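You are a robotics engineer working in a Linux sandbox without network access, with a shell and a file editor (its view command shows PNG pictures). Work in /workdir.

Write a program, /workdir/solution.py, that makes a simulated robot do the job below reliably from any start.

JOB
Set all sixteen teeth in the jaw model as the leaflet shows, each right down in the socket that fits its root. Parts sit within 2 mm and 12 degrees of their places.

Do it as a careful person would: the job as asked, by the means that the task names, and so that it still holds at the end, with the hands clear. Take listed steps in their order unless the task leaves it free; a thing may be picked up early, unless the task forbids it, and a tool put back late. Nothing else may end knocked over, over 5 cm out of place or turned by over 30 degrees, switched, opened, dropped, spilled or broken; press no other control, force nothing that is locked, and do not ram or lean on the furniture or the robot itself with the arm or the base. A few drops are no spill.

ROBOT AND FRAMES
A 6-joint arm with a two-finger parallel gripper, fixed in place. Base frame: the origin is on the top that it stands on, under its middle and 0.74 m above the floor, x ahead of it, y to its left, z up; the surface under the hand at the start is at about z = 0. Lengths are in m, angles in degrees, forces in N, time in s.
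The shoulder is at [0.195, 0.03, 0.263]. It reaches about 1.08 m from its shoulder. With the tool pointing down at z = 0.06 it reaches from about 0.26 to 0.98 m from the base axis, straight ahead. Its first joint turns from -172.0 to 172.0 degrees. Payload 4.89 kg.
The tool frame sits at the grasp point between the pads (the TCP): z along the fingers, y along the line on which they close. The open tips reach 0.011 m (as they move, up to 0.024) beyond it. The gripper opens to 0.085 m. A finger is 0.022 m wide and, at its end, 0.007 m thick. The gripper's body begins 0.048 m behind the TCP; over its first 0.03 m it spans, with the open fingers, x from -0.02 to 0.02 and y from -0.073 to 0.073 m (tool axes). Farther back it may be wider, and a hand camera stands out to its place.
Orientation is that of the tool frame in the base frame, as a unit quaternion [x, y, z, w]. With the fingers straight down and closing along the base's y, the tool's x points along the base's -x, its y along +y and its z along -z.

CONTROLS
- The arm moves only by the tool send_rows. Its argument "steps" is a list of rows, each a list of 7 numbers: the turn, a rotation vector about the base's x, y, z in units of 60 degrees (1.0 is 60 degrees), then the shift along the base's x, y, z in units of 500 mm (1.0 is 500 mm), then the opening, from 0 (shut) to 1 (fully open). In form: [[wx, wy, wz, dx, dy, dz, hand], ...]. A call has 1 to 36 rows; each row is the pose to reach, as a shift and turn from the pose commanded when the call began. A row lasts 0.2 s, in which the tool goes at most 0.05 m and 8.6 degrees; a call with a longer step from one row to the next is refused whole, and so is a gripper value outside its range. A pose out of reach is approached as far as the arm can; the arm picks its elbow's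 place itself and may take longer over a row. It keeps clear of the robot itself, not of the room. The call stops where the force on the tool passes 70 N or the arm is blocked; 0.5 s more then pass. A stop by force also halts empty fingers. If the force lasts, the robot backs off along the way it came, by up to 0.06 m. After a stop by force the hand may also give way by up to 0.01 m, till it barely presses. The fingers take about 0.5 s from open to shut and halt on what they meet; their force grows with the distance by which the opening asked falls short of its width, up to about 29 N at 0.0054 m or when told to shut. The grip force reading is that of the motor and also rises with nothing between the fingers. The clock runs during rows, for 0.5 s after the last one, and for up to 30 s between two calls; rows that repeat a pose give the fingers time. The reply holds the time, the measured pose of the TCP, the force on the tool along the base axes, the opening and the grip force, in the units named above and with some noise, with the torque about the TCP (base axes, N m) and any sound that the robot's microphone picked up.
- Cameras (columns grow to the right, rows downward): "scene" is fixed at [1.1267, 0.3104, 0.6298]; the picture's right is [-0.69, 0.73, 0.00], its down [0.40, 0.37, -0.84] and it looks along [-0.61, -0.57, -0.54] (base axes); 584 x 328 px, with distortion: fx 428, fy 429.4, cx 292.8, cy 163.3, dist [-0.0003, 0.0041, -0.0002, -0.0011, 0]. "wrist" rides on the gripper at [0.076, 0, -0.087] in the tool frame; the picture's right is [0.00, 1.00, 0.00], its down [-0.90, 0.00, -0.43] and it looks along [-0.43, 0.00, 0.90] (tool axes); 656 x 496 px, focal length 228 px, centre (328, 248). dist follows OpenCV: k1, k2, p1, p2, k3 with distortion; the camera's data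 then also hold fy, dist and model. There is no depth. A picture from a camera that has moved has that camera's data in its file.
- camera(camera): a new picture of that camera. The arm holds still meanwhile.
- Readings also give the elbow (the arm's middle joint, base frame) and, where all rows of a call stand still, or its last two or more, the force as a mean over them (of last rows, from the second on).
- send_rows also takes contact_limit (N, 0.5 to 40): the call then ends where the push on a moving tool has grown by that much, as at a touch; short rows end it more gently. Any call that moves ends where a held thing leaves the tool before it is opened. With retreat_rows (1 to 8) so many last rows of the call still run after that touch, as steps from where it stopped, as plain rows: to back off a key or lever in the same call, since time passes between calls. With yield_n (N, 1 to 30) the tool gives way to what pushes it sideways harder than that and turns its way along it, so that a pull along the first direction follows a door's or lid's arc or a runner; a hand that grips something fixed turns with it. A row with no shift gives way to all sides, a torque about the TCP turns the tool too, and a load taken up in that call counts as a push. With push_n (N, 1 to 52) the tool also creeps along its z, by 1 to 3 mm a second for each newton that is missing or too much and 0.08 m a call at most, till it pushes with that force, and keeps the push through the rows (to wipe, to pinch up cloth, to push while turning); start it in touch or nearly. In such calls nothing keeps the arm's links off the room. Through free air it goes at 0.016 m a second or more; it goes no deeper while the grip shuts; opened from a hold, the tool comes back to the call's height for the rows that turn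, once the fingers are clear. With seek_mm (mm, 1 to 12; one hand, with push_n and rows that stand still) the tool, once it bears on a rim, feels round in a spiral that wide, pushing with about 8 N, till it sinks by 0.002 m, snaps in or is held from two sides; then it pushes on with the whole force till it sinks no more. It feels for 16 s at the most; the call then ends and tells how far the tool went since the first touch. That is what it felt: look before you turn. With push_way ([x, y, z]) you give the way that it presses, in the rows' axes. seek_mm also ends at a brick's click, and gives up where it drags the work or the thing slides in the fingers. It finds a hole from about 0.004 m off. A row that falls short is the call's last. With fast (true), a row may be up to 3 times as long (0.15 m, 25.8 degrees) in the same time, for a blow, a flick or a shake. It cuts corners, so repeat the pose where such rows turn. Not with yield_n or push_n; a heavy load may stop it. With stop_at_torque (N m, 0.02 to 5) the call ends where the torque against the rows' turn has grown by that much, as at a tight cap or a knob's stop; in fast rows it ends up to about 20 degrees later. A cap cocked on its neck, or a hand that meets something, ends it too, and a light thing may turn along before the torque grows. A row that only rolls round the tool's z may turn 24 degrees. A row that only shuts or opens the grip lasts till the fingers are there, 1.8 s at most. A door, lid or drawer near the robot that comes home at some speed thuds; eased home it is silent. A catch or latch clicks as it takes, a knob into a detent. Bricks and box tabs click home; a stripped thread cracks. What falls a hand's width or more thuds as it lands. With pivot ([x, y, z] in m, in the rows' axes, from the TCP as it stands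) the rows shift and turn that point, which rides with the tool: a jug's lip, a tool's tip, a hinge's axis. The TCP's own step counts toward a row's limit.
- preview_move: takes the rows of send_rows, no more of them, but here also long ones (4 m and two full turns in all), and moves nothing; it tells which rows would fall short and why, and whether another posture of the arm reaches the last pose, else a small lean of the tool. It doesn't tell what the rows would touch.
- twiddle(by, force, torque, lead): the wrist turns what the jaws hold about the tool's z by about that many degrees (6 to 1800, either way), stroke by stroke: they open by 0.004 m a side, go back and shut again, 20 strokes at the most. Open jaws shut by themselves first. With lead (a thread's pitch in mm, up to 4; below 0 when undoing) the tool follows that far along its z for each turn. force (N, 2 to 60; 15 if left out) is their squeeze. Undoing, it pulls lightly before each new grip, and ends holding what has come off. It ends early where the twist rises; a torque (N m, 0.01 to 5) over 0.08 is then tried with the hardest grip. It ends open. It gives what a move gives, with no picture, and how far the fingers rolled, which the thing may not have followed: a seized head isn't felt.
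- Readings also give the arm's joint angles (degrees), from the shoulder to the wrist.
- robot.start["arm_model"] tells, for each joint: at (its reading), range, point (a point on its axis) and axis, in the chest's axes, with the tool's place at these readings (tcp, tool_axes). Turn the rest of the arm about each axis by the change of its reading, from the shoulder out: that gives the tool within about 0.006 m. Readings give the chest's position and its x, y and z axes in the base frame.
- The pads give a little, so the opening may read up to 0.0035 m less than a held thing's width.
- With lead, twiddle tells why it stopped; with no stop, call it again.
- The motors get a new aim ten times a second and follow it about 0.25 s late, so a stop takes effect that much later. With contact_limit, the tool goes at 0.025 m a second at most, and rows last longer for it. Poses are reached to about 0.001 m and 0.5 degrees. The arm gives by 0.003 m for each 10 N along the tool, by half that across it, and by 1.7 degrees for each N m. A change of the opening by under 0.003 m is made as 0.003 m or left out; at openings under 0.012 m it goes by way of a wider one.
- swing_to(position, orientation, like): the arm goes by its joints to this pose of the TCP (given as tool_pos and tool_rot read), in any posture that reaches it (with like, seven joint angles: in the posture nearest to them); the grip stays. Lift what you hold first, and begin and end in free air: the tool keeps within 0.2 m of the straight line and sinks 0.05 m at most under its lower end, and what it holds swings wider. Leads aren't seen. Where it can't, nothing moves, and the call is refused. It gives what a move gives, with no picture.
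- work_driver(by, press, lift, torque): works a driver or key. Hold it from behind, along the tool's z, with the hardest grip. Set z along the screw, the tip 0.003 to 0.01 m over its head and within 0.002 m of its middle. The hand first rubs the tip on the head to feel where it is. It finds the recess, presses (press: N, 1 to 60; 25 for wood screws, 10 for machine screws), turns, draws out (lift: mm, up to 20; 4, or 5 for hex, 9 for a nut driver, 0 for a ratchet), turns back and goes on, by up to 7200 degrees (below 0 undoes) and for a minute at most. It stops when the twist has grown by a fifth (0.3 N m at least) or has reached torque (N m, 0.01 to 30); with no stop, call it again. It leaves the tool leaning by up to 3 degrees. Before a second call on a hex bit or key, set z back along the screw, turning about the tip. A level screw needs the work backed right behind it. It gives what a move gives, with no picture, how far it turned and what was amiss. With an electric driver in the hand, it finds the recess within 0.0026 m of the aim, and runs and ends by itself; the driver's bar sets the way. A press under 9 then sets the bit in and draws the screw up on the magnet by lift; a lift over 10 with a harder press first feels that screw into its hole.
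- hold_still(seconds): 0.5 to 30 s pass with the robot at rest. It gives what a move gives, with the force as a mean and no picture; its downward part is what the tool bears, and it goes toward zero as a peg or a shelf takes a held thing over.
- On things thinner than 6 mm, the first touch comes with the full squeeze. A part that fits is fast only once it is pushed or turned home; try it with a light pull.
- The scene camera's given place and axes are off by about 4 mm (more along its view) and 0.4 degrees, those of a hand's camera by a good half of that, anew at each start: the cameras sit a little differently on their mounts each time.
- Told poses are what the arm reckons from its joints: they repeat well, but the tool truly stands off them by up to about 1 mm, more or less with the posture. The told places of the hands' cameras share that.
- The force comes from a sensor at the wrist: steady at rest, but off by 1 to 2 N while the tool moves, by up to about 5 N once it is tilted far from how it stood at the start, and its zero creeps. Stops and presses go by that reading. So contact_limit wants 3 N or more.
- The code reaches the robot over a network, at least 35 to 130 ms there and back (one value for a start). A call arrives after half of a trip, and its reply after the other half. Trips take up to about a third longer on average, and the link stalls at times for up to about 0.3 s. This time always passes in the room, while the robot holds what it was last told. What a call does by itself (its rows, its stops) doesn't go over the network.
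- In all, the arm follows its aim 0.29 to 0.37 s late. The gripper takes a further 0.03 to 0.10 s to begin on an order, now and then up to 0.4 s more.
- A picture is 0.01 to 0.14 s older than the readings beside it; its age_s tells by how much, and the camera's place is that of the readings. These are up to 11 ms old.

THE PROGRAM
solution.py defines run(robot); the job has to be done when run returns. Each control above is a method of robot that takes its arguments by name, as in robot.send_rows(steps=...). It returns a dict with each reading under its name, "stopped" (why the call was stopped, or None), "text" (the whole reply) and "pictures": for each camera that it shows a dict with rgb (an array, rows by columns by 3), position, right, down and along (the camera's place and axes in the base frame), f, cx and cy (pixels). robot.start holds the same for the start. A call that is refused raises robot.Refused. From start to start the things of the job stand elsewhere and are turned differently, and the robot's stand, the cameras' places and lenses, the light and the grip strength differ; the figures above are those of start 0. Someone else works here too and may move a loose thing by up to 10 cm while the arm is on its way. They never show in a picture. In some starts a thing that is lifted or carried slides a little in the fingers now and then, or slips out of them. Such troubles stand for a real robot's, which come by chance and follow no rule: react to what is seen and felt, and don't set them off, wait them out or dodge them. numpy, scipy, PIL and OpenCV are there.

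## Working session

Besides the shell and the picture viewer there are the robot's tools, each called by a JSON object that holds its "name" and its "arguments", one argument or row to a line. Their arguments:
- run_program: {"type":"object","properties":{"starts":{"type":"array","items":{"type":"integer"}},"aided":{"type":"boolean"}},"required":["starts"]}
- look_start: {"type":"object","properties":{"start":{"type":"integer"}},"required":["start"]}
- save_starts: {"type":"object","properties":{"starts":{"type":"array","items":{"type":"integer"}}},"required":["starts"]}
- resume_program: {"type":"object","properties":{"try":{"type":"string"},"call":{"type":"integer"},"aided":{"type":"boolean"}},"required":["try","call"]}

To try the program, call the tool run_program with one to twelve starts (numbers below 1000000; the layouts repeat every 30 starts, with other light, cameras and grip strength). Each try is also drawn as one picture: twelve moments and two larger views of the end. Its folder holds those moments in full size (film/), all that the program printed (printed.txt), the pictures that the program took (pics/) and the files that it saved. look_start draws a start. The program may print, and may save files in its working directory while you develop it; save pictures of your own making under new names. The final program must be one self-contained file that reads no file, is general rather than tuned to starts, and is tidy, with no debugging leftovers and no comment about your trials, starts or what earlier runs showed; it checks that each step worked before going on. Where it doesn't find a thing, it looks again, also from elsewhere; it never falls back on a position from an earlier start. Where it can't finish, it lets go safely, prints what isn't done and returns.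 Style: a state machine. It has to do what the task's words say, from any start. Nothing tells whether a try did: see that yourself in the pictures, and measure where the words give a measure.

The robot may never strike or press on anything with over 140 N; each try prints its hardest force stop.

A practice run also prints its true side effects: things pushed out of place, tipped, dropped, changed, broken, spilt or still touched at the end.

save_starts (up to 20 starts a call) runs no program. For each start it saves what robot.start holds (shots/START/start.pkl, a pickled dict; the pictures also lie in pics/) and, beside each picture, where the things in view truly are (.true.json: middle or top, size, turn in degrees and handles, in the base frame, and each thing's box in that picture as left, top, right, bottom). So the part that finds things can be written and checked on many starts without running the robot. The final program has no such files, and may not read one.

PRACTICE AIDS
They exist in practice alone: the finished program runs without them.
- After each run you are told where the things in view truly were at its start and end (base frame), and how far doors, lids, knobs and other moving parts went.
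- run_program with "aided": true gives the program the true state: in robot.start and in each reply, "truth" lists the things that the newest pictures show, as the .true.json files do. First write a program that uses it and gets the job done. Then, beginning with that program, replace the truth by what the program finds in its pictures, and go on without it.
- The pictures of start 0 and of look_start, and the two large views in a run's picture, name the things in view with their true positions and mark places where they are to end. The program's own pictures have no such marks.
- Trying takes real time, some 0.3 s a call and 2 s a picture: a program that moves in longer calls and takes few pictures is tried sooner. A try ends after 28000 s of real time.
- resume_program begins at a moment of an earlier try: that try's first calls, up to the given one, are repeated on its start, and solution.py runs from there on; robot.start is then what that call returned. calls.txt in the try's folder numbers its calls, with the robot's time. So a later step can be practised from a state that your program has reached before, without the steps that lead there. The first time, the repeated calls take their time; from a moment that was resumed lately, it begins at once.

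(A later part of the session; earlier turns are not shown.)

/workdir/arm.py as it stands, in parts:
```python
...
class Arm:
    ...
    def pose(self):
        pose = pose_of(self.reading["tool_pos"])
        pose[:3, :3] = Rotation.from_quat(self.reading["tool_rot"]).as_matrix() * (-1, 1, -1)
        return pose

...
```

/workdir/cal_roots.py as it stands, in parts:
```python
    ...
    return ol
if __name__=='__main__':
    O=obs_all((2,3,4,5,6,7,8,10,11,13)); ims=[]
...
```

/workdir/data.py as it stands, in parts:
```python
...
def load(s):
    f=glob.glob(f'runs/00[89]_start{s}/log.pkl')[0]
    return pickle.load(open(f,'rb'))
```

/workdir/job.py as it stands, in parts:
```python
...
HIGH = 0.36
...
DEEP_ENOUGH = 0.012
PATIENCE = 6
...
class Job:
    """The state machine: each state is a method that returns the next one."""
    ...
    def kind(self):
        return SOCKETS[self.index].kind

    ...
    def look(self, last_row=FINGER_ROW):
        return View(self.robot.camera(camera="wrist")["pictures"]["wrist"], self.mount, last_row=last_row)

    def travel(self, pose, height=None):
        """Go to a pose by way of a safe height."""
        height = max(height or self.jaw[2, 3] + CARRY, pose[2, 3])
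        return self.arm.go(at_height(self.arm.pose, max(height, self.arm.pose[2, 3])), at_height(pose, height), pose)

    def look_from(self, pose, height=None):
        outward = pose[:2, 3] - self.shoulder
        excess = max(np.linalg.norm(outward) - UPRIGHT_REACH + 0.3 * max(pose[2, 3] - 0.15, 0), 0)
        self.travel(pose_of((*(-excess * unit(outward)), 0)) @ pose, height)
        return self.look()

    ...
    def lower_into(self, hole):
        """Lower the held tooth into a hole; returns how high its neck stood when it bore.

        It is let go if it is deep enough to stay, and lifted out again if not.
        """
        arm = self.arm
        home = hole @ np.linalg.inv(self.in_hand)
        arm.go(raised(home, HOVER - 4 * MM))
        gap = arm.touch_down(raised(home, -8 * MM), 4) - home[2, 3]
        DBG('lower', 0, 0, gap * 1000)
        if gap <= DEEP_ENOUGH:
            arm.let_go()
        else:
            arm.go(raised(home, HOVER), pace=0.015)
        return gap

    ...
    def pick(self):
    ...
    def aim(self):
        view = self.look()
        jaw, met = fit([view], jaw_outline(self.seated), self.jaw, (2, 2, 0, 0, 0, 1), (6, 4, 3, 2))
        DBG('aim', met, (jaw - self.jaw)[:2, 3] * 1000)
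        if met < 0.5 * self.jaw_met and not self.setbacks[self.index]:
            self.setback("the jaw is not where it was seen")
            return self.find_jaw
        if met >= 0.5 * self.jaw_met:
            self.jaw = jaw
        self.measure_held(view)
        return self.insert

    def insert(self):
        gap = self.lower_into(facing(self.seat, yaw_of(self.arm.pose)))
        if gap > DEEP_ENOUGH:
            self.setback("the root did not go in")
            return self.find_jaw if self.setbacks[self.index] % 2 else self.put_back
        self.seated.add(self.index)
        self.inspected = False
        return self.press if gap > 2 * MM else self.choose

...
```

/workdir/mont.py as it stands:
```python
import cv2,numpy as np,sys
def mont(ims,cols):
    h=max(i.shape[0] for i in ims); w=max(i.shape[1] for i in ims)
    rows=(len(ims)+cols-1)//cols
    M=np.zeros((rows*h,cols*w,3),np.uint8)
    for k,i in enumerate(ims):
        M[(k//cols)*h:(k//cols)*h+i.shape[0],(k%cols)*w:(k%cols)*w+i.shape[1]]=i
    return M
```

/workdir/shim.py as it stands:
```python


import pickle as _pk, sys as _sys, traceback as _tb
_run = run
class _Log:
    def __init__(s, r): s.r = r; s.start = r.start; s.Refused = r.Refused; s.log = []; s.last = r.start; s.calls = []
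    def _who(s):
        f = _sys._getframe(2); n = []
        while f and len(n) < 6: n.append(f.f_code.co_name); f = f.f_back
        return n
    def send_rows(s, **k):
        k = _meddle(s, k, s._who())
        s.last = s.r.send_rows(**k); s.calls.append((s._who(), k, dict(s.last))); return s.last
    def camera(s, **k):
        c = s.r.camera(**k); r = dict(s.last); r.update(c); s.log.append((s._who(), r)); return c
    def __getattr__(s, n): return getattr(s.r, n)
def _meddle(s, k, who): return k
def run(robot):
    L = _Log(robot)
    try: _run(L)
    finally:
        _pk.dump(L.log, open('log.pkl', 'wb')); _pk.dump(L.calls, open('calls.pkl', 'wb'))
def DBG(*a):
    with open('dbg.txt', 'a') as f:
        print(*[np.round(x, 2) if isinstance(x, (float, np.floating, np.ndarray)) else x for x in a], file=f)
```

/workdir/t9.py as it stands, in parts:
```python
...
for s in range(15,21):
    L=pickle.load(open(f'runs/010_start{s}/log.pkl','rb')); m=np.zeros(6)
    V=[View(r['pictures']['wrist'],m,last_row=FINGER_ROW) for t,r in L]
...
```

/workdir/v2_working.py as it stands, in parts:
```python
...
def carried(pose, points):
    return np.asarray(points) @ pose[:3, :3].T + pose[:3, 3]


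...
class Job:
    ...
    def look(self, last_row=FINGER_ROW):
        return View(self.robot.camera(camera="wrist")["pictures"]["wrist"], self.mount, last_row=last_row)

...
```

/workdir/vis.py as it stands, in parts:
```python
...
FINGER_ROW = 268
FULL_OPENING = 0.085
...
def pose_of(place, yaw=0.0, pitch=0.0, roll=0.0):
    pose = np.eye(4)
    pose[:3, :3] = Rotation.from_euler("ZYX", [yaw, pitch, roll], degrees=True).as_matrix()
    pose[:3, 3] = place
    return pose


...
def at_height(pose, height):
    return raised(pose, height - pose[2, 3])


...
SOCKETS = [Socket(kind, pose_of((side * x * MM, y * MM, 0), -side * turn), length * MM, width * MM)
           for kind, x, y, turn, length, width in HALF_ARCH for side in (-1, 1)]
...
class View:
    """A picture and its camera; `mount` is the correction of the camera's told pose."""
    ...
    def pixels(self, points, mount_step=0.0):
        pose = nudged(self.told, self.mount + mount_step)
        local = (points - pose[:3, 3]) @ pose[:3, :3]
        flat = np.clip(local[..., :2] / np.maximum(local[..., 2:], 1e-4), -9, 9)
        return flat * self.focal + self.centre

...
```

View /workdir/runs/017_start23/film.png

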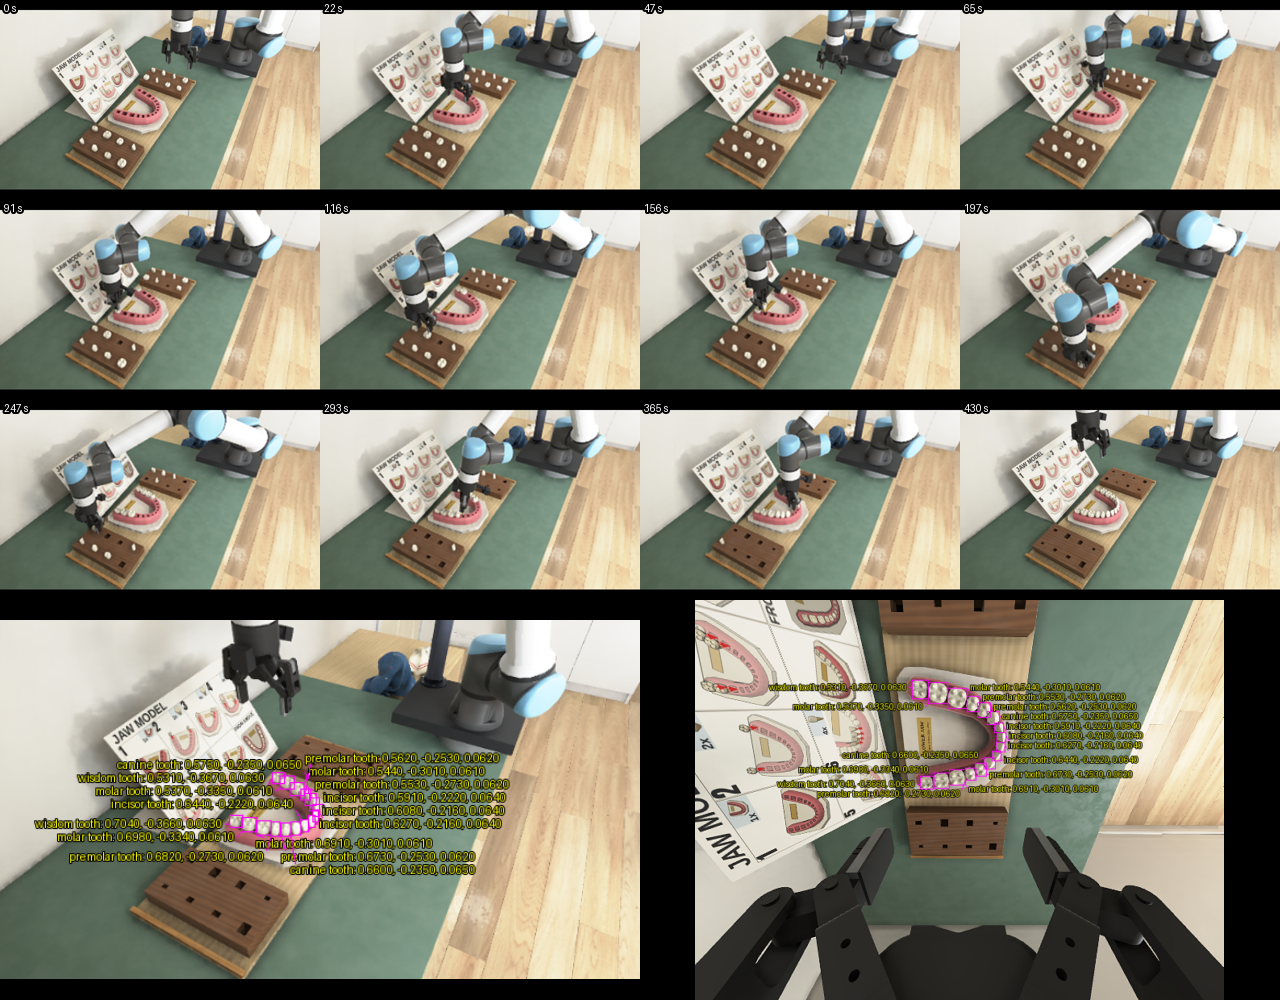

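```bash
cd /workdir
cat > dropdata.py <<'EOF'

import random
_DROP = {0, 3, 5, 6, 9, 10, 13, 15}
_JOB = []
def _meddle(s, k, who):
    job = _JOB[0]
    if 'carry' in who and job.index in _DROP and job.arm.holding:
        rnd = random.Random(job.index * 1000 + int(abs(s.start['tool_pos'][0]) * 1e4))
        rows = k['steps']; n = rnd.randrange(0, len(rows) - 1)
        w = job.arm.width / .085
        k = dict(steps=rows[:n + 1] + [rows[n + 1][:6] + [w + .2]] * 3 + [rows[n + 1][:6] + [0]] * 3)
        _DROP.discard(job.index)
    return k
_init = Job.__init__
def _i(self, r): _init(self, r); _JOB.append(self)
Job.__init__ = _i
def search(self):
    at = self.arm.pose[:3, 3]
    self.arm.opening = FULL_OPENING
    old = getattr(self, 'old', [])
    self.travel(self.over0); self.look()
    T = [t for t in self.robot.log[-1][1]['truth'] if t['name'] == self.kind + ' tooth']
    known = [h.pose[:3, 3] for h in self.holes if h.full] + [(self.jaw @ SOCKETS[k].frame)[:3, 3] for k in self.seated] + old
    T = [t for t in T if min(np.linalg.norm((np.array(t['centre']) - p)[:2]) for p in known) > .006]
    self.setbacks[self.index] = PATIENCE
    if not T: print(self.index, 'unseen'); return self.choose
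    t = T[0]; self.old = old + [np.array(t['centre'])]
    print(self.index, self.kind[:3], (at * 1000).round(), t['centre'], t['yaw'], t['tilt'])
    x, y = t['centre'][:2]; y = max(y, -.40)
    for yaw, dx in ((-90, 0), (-45, .03), (-135, .03)):
        self.look_from(pose_of((x, y, .15), yaw) @ pose_of((dx, 0, 0)))
    _pk.dump((self.index, self.jaw, self.mount, [(h.kind, h.pose, h.full) for h in self.holes], set(self.seated), t, len(self.robot.log)), open(f'drop{self.index}.pkl', 'wb'))
    return self.choose
Job.search = search
_ft = Job.find_teeth
def find_teeth(self):
    self.over0 = at_height(self.jaw @ pose_of((0, 0, 0), -90), HIGH); return _ft(self)
Job.find_teeth = find_teeth
EOF
sed -i 's/if gap > DEEP_ENOUGH:/if self.arm.holding:/; s/if gap <= DEEP_ENOUGH:/if gap < -0.5 * ROOTS[self.kind][-1][0] * MM:/; s/met < 0.5 \* self.jaw_met/met < 0.4 * self.jaw_met/; s/met >= 0.5 \* self.jaw_met/met >= 0.4 * self.jaw_met/' job.py
cat vis.py arm.py job.py shim.py dropdata.py > solution.py; python3 -c "import solution"
```

```text
(no output)
```

{"name": "run_program", "arguments": {
  "starts": [2,2066,28],
  "aided": true
}}

```text
start 2: the program ran to its end; ended at 461 s after 241 calls; force stops 0; side effects: none; picture: runs/018_start2/film.png
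truly, at the start (base frame, m): molar tooth middle [0.9, -0.201, 0.041], turned 180.0 degrees; incisor tooth middle [0.824, -0.201, 0.044], turned -180.0 degrees; premolar tooth middle [0.9, -0.267, 0.042], turned -180.0 degrees; wisdom tooth middle [0.824, -0.267, 0.043], turned -180.0 degrees; canine tooth middle [0.9, -0.333, 0.045], turned -180.0 degrees; molar tooth middle [0.824, -0.333, 0.041], turned -180.0 degrees; incisor tooth middle [0.9, -0.399, 0.044], turned -180.0 degrees; premolar tooth middle [0.824, -0.399, 0.042], turned -180.0 degrees; premolar tooth middle [0.41, -0.201, 0.042], turned 180.0 degrees; molar tooth middle [0.334, -0.201, 0.041], turned -180.0 degrees; wisdom tooth middle [0.41, -0.267, 0.043], turned 180.0 degrees; incisor tooth middle [0.334, -0.267, 0.044], turned -180.0 degrees; incisor tooth middle [0.41, -0.333, 0.044], turned 180.0 degrees; canine tooth middle [0.334, -0.333, 0.045], turned -180.0 degrees; molar tooth middle [0.41, -0.399, 0.041], turned -180.0 degrees; premolar tooth middle [0.334, -0.399, 0.042], turned 180.0 degrees
truly, at the end (base frame, m): molar tooth middle [0.773, -0.227, 0.02], turned -176.0 degrees; incisor tooth middle [0.673, -0.068, 0.006], turned -47.0 degrees; premolar tooth middle [0.672, -0.252, 0.062], turned 121.0 degrees; wisdom tooth middle [0.703, -0.366, 0.063], turned 98.0 degrees; canine tooth middle [0.659, -0.234, 0.065], turned 133.0 degrees; molar tooth middle [0.769, -0.307, 0.02], turned -164.0 degrees; incisor tooth middle [0.626, -0.215, 0.064], turned 169.0 degrees; premolar tooth middle [0.682, -0.273, 0.062], turned 111.0 degrees; premolar tooth middle [0.41, -0.202, 0.042], turned 179.0 degrees; molar tooth middle [0.544, -0.3, 0.061], turned -107.0 degrees; wisdom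 tooth middle [0.47, -0.299, 0.019], turned 21.0 degrees; incisor tooth middle [0.608, -0.215, 0.064], turned -169.0 degrees; incisor tooth middle [0.59, -0.221, 0.064], turned -150.0 degrees; canine tooth middle [0.454, -0.198, 0.022], turned -17.0 degrees; molar tooth middle [0.536, -0.334, 0.061], turned -101.0 degrees; premolar tooth middle [0.562, -0.252, 0.062], turned -120.0 degrees
0 wis [ 443. -294.  169.] [0.465, -0.29, 0.019] 42.0 69
3 mol [ 777. -333.  169.] [0.77, -0.305, 0.02] -164.0 71
5 mol [ 785. -255.  170.] [0.773, -0.227, 0.02] -176.0 71
6 pre [ 410. -200.  169.] [0.41, -0.202, 0.042] 179.0 0
9 pre [ 669. -248.  135.] [0.672, -0.252, 0.062] 121.0 0
10 can [ 471. -276.  169.] [0.454, -0.198, 0.022] -17.0 107
13 inc [ 678. -216.  169.] [0.673, -0.068, 0.006] -47.0 83
15 inc [ 621. -214.  134.] [0.626, -0.215, 0.064] 169.0 0
not done: sockets 1 (wisdom), 4 (molar), 6 (molar), 7 (premolar), 10 (premolar), 11 (canine), 14 (incisor), 16 (incisor)

start 2066: the program ran to its end; ended at 436 s after 235 calls; force stops 0; side effects: none; picture: runs/018_start2066/film.png
truly, at the start (base frame, m): molar tooth middle [0.9, -0.201, 0.041], turned 180.0 degrees; incisor tooth middle [0.824, -0.201, 0.044], turned -180.0 degrees; premolar tooth middle [0.9, -0.267, 0.042], turned -180.0 degrees; wisdom tooth middle [0.824, -0.267, 0.043], turned -180.0 degrees; canine tooth middle [0.9, -0.333, 0.045], turned -180.0 degrees; molar tooth middle [0.824, -0.333, 0.041], turned -180.0 degrees; incisor tooth middle [0.9, -0.399, 0.044], turned -180.0 degrees; premolar tooth middle [0.824, -0.399, 0.042], turned -180.0 degrees; premolar tooth middle [0.41, -0.201, 0.042], turned 180.0 degrees; molar tooth middle [0.334, -0.201, 0.041], turned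 -180.0 degrees; wisdom tooth middle [0.41, -0.267, 0.043], turned 180.0 degrees; incisor tooth middle [0.334, -0.267, 0.044], turned -180.0 degrees; incisor tooth middle [0.41, -0.333, 0.044], turned 180.0 degrees; canine tooth middle [0.334, -0.333, 0.045], turned -180.0 degrees; molar tooth middle [0.41, -0.399, 0.041], turned -180.0 degrees; premolar tooth middle [0.334, -0.399, 0.042], turned 180.0 degrees
truly, at the end (base frame, m): molar tooth middle [0.69, -0.301, 0.061], turned 105.0 degrees; incisor tooth middle [0.643, -0.222, 0.064], turned 150.0 degrees; premolar tooth middle [0.673, -0.252, 0.062], turned 119.0 degrees; wisdom tooth middle [0.703, -0.366, 0.063], turned 97.0 degrees; canine tooth middle [0.659, -0.234, 0.065], turned 133.0 degrees; molar tooth middle [0.698, -0.335, 0.061], turned 101.0 degrees; incisor tooth middle [0.846, -0.375, 0.051], turned -164.0 degrees; premolar tooth middle [0.682, -0.273, 0.062], turned 110.0 degrees; premolar tooth middle [0.488, -0.273, 0.017], turned 92.0 degrees; molar tooth middle [0.544, -0.3, 0.061], turned -105.0 degrees; wisdom tooth middle [0.46, -0.364, 0.019], turned 165.0 degrees; incisor tooth middle [0.608, -0.215, 0.064], turned -170.0 degrees; incisor tooth middle [0.591, -0.222, 0.064], turned -150.0 degrees; canine tooth middle [0.334, -0.332, 0.045], turned -180.0 degrees; molar tooth middle [0.536, -0.334, 0.061], turned -101.0 degrees; premolar tooth middle [0.562, -0.253, 0.062], turned -120.0 degrees
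0 wis [ 499. -339.  170.] [0.46, -0.364, 0.019] 165.0 70
3 mol [ 697. -334.  135.] [0.698, -0.335, 0.061] 101.0 0
5 mol [ 690. -301.  135.] [0.69, -0.301, 0.061] 105.0 0
6 pre [ 439. -215.  170.] [0.488, -0.273, 0.017] 92.0 77
9 pre [ 671. -250.  136.] [0.672, -0.252, 0.062] 119.0 0
10 can [ 333. -333.  170.] [0.334, -0.332, 0.045] -180.0 0
13 inc [ 643. -222.  135.] [0.643, -0.222, 0.064] 150.0 0
15 inc [ 827. -353.  170.] [0.846, -0.375, 0.051] -164.0 83
not done: sockets 1 (wisdom), 4 (molar), 6 (molar), 7 (premolar), 10 (premolar), 11 (canine), 14 (incisor), 16 (incisor)

start 28: the program ran to its end; ended at 430 s after 236 calls; force stops 0; side effects: none; picture: runs/018_start28/film.png
truly, at the start (base frame, m): molar tooth middle [0.9, -0.201, 0.041], turned 180.0 degrees; incisor tooth middle [0.824, -0.201, 0.044], turned -180.0 degrees; premolar tooth middle [0.9, -0.267, 0.042], turned -180.0 degrees; wisdom tooth middle [0.824, -0.267, 0.043], turned -180.0 degrees; canine tooth middle [0.9, -0.333, 0.045], turned -180.0 degrees; molar tooth middle [0.824, -0.333, 0.041], turned -180.0 degrees; incisor tooth middle [0.9, -0.399, 0.044], turned -180.0 degrees; premolar tooth middle [0.824, -0.399, 0.042], turned -180.0 degrees; premolar tooth middle [0.41, -0.201, 0.042], turned 180.0 degrees; molar tooth middle [0.334, -0.201, 0.041], turned -180.0 degrees; wisdom tooth middle [0.41, -0.267, 0.043], turned 180.0 degrees; incisor tooth middle [0.334, -0.267, 0.044], turned -180.0 degrees; incisor tooth middle [0.41, -0.333, 0.044], turned 180.0 degrees; canine tooth middle [0.334, -0.333, 0.045], turned -180.0 degrees; molar tooth middle [0.41, -0.399, 0.041], turned -180.0 degrees; premolar tooth middle [0.334, -0.399, 0.042],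 turned 180.0 degrees
truly, at the end (base frame, m): molar tooth middle [0.9, -0.201, 0.041], turned -179.0 degrees; incisor tooth middle [0.643, -0.222, 0.064], turned 149.0 degrees; premolar tooth middle [0.845, -0.259, 0.053], turned -176.0 degrees; wisdom tooth middle [0.703, -0.366, 0.063], turned 97.0 degrees; canine tooth middle [0.659, -0.234, 0.065], turned 133.0 degrees; molar tooth middle [0.766, -0.361, 0.022], turned 138.0 degrees; incisor tooth middle [0.637, -0.313, 0.035], turned 64.0 degrees; premolar tooth middle [0.681, -0.273, 0.062], turned 110.0 degrees; premolar tooth middle [0.513, -0.242, 0.036], turned -168.0 degrees; molar tooth middle [0.544, -0.3, 0.061], turned -106.0 degrees; wisdom tooth middle [0.439, -0.471, 0.01], turned -149.0 degrees; incisor tooth middle [0.608, -0.215, 0.064], turned -170.0 degrees; incisor tooth middle [0.59, -0.221, 0.064], turned -150.0 degrees; canine tooth middle [0.334, -0.332, 0.045], turned -179.0 degrees; molar tooth middle [0.536, -0.334, 0.061], turned -102.0 degrees; premolar tooth middle [0.562, -0.252, 0.062], turned -121.0 degrees
0 wis [ 531. -366.  170.] [0.439, -0.471, 0.01] -149.0 70
3 mol [ 743. -334.  170.] [0.766, -0.361, 0.022] 138.0 76
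5 mol [ 900. -201.  170.] [0.9, -0.201, 0.041] -179.0 0
6 pre [ 524. -259.  170.] [0.513, -0.242, 0.036] -168.0 73
9 pre [ 846. -263.  170.] [0.845, -0.259, 0.053] -176.0 77
10 can [ 373. -316.  170.] [0.334, -0.332, 0.045] -179.0 0
13 inc [ 643. -222.  135.] [0.643, -0.222, 0.064] 149.0 0
15 inc [ 656. -236.  169.] [0.637, -0.313, 0.035] 64.0 83
not done: sockets 1 (wisdom), 4 (molar), 6 (molar), 7 (premolar), 10 (premolar), 11 (canine), 14 (incisor), 16 (incisor)
```

```bash
cd /workdir
cat > drops.py <<'EOF'
import pickle,glob,numpy as np,cv2,importlib,sys
exec(open('vis.py').read())
from mont import mont
np.set_printoptions(suppress=True,precision=2,linewidth=200)
def drops(run='018'):
    for d in sorted(glob.glob(f'runs/{run}_start*')):
        L=pickle.load(open(d+'/log.pkl','rb'))
        ref=[r for w,r in L if 'find_teeth' in w][0]
        for f in sorted(glob.glob(d+'/drop*.pkl'),key=lambda f:int(f.split('drop')[1][:-4])):
            k,jaw,m,holes,seated,t,n=pickle.load(open(f,'rb'))
            V=[View(r['pictures']['wrist'],m,last_row=FINGER_ROW) for r in [ref]+[r for w,r in L[n-4:n]]]
            yield d[14:],k,jaw,holes,seated,t,V
if __name__=='__main__':
    ims=[]
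    for s,k,jaw,holes,seated,t,V in drops():
        if t['tilt']<5: continue
        v=V[2]; u,w=v.pixels(np.array(t['centre'])).astype(int)
        im=cv2.copyMakeBorder(v.rgb.astype('u1')[...,::-1],70,70,70,70,0)[w:w+140,u:u+140]
        im=cv2.resize(im,None,fx=2,fy=2,interpolation=cv2.INTER_CUBIC); cv2.putText(im,f'{s} {k}',(4,16),0,.6,(255,0,0),2); ims.append(im)
    cv2.imwrite('v/a.png',mont(ims,7))
EOF
python3 drops.py
```

```text
(no output)
```

View /workdir/v/a.png

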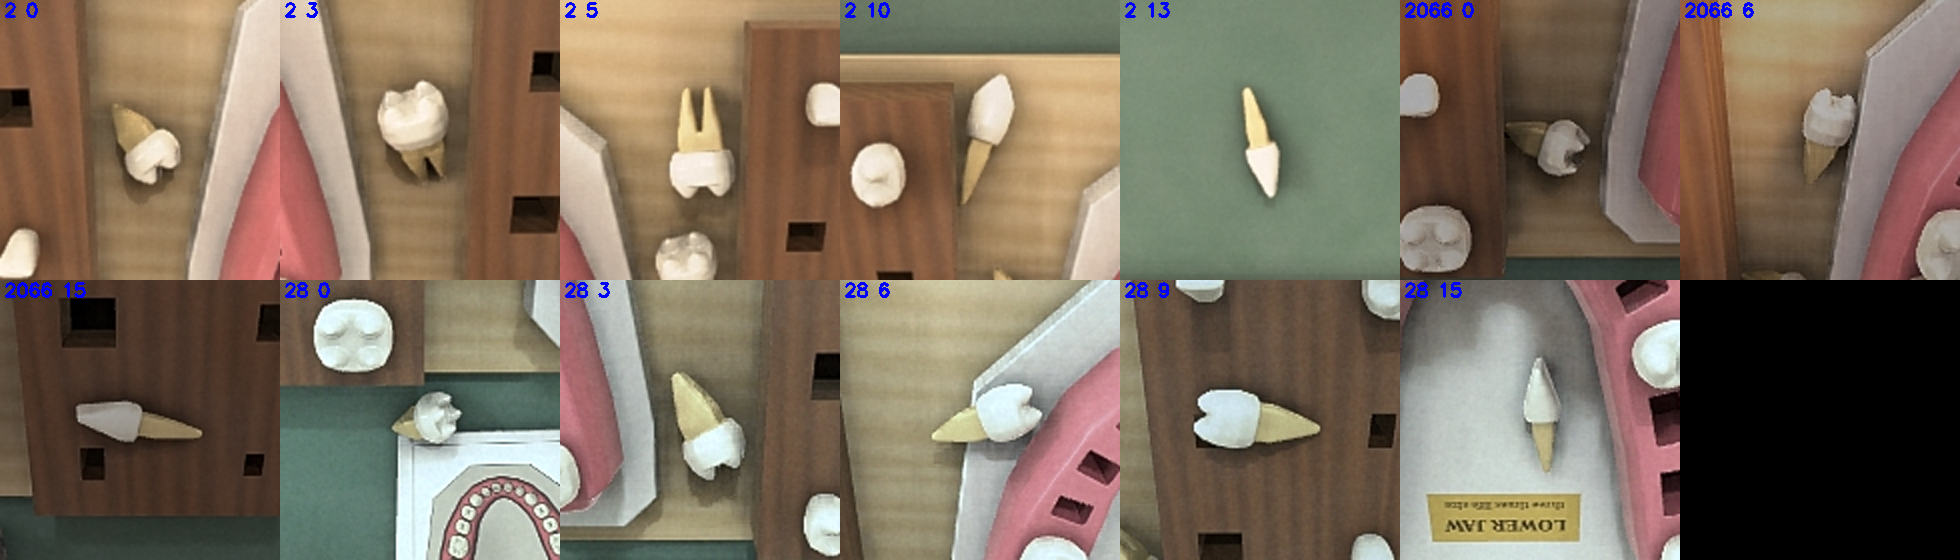

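```bash
cd /workdir && cat > t11.py <<'EOF'
from drops import *
s,k,jaw,holes,seated,t,V=next(drops())
B=pose_of((.617,-.3,0)); ims=[]
L=pickle.load(open('runs/018_start2/log.pkl','rb')); W=[View(r['pictures']['wrist'],V[0].mount) for w,r in L if 'find_teeth' in w]
def box(x0,x1,y,z0,z1): return np.array([(a,b,c) for a in (x0,x1) for b in (-y,y) for c in (z0,z1)])
for v in (W[0],W[1],W[3]):
    im=cv2.resize(v.rgb.astype('u1')[...,::-1],None,fx=2,fy=2,interpolation=cv2.INTER_CUBIC)
    for P in [box(.171,.319,.132,.009,.045),box(-.319,-.171,.132,.009,.045),box(.338,.35,.14,0,.025),box(-.35,-.338,.14,0,.025)]:
        for q in v.pixels(carried(B,P)): cv2.circle(im,tuple(((q+.5)*2).astype(int).tolist()),2,(255,0,0),-1)
    ims.append(im[:620,170:1130])
cv2.imwrite('v/a.png',mont(ims,2))
EOF
python3 t11.py
```

```text
(no output)
```

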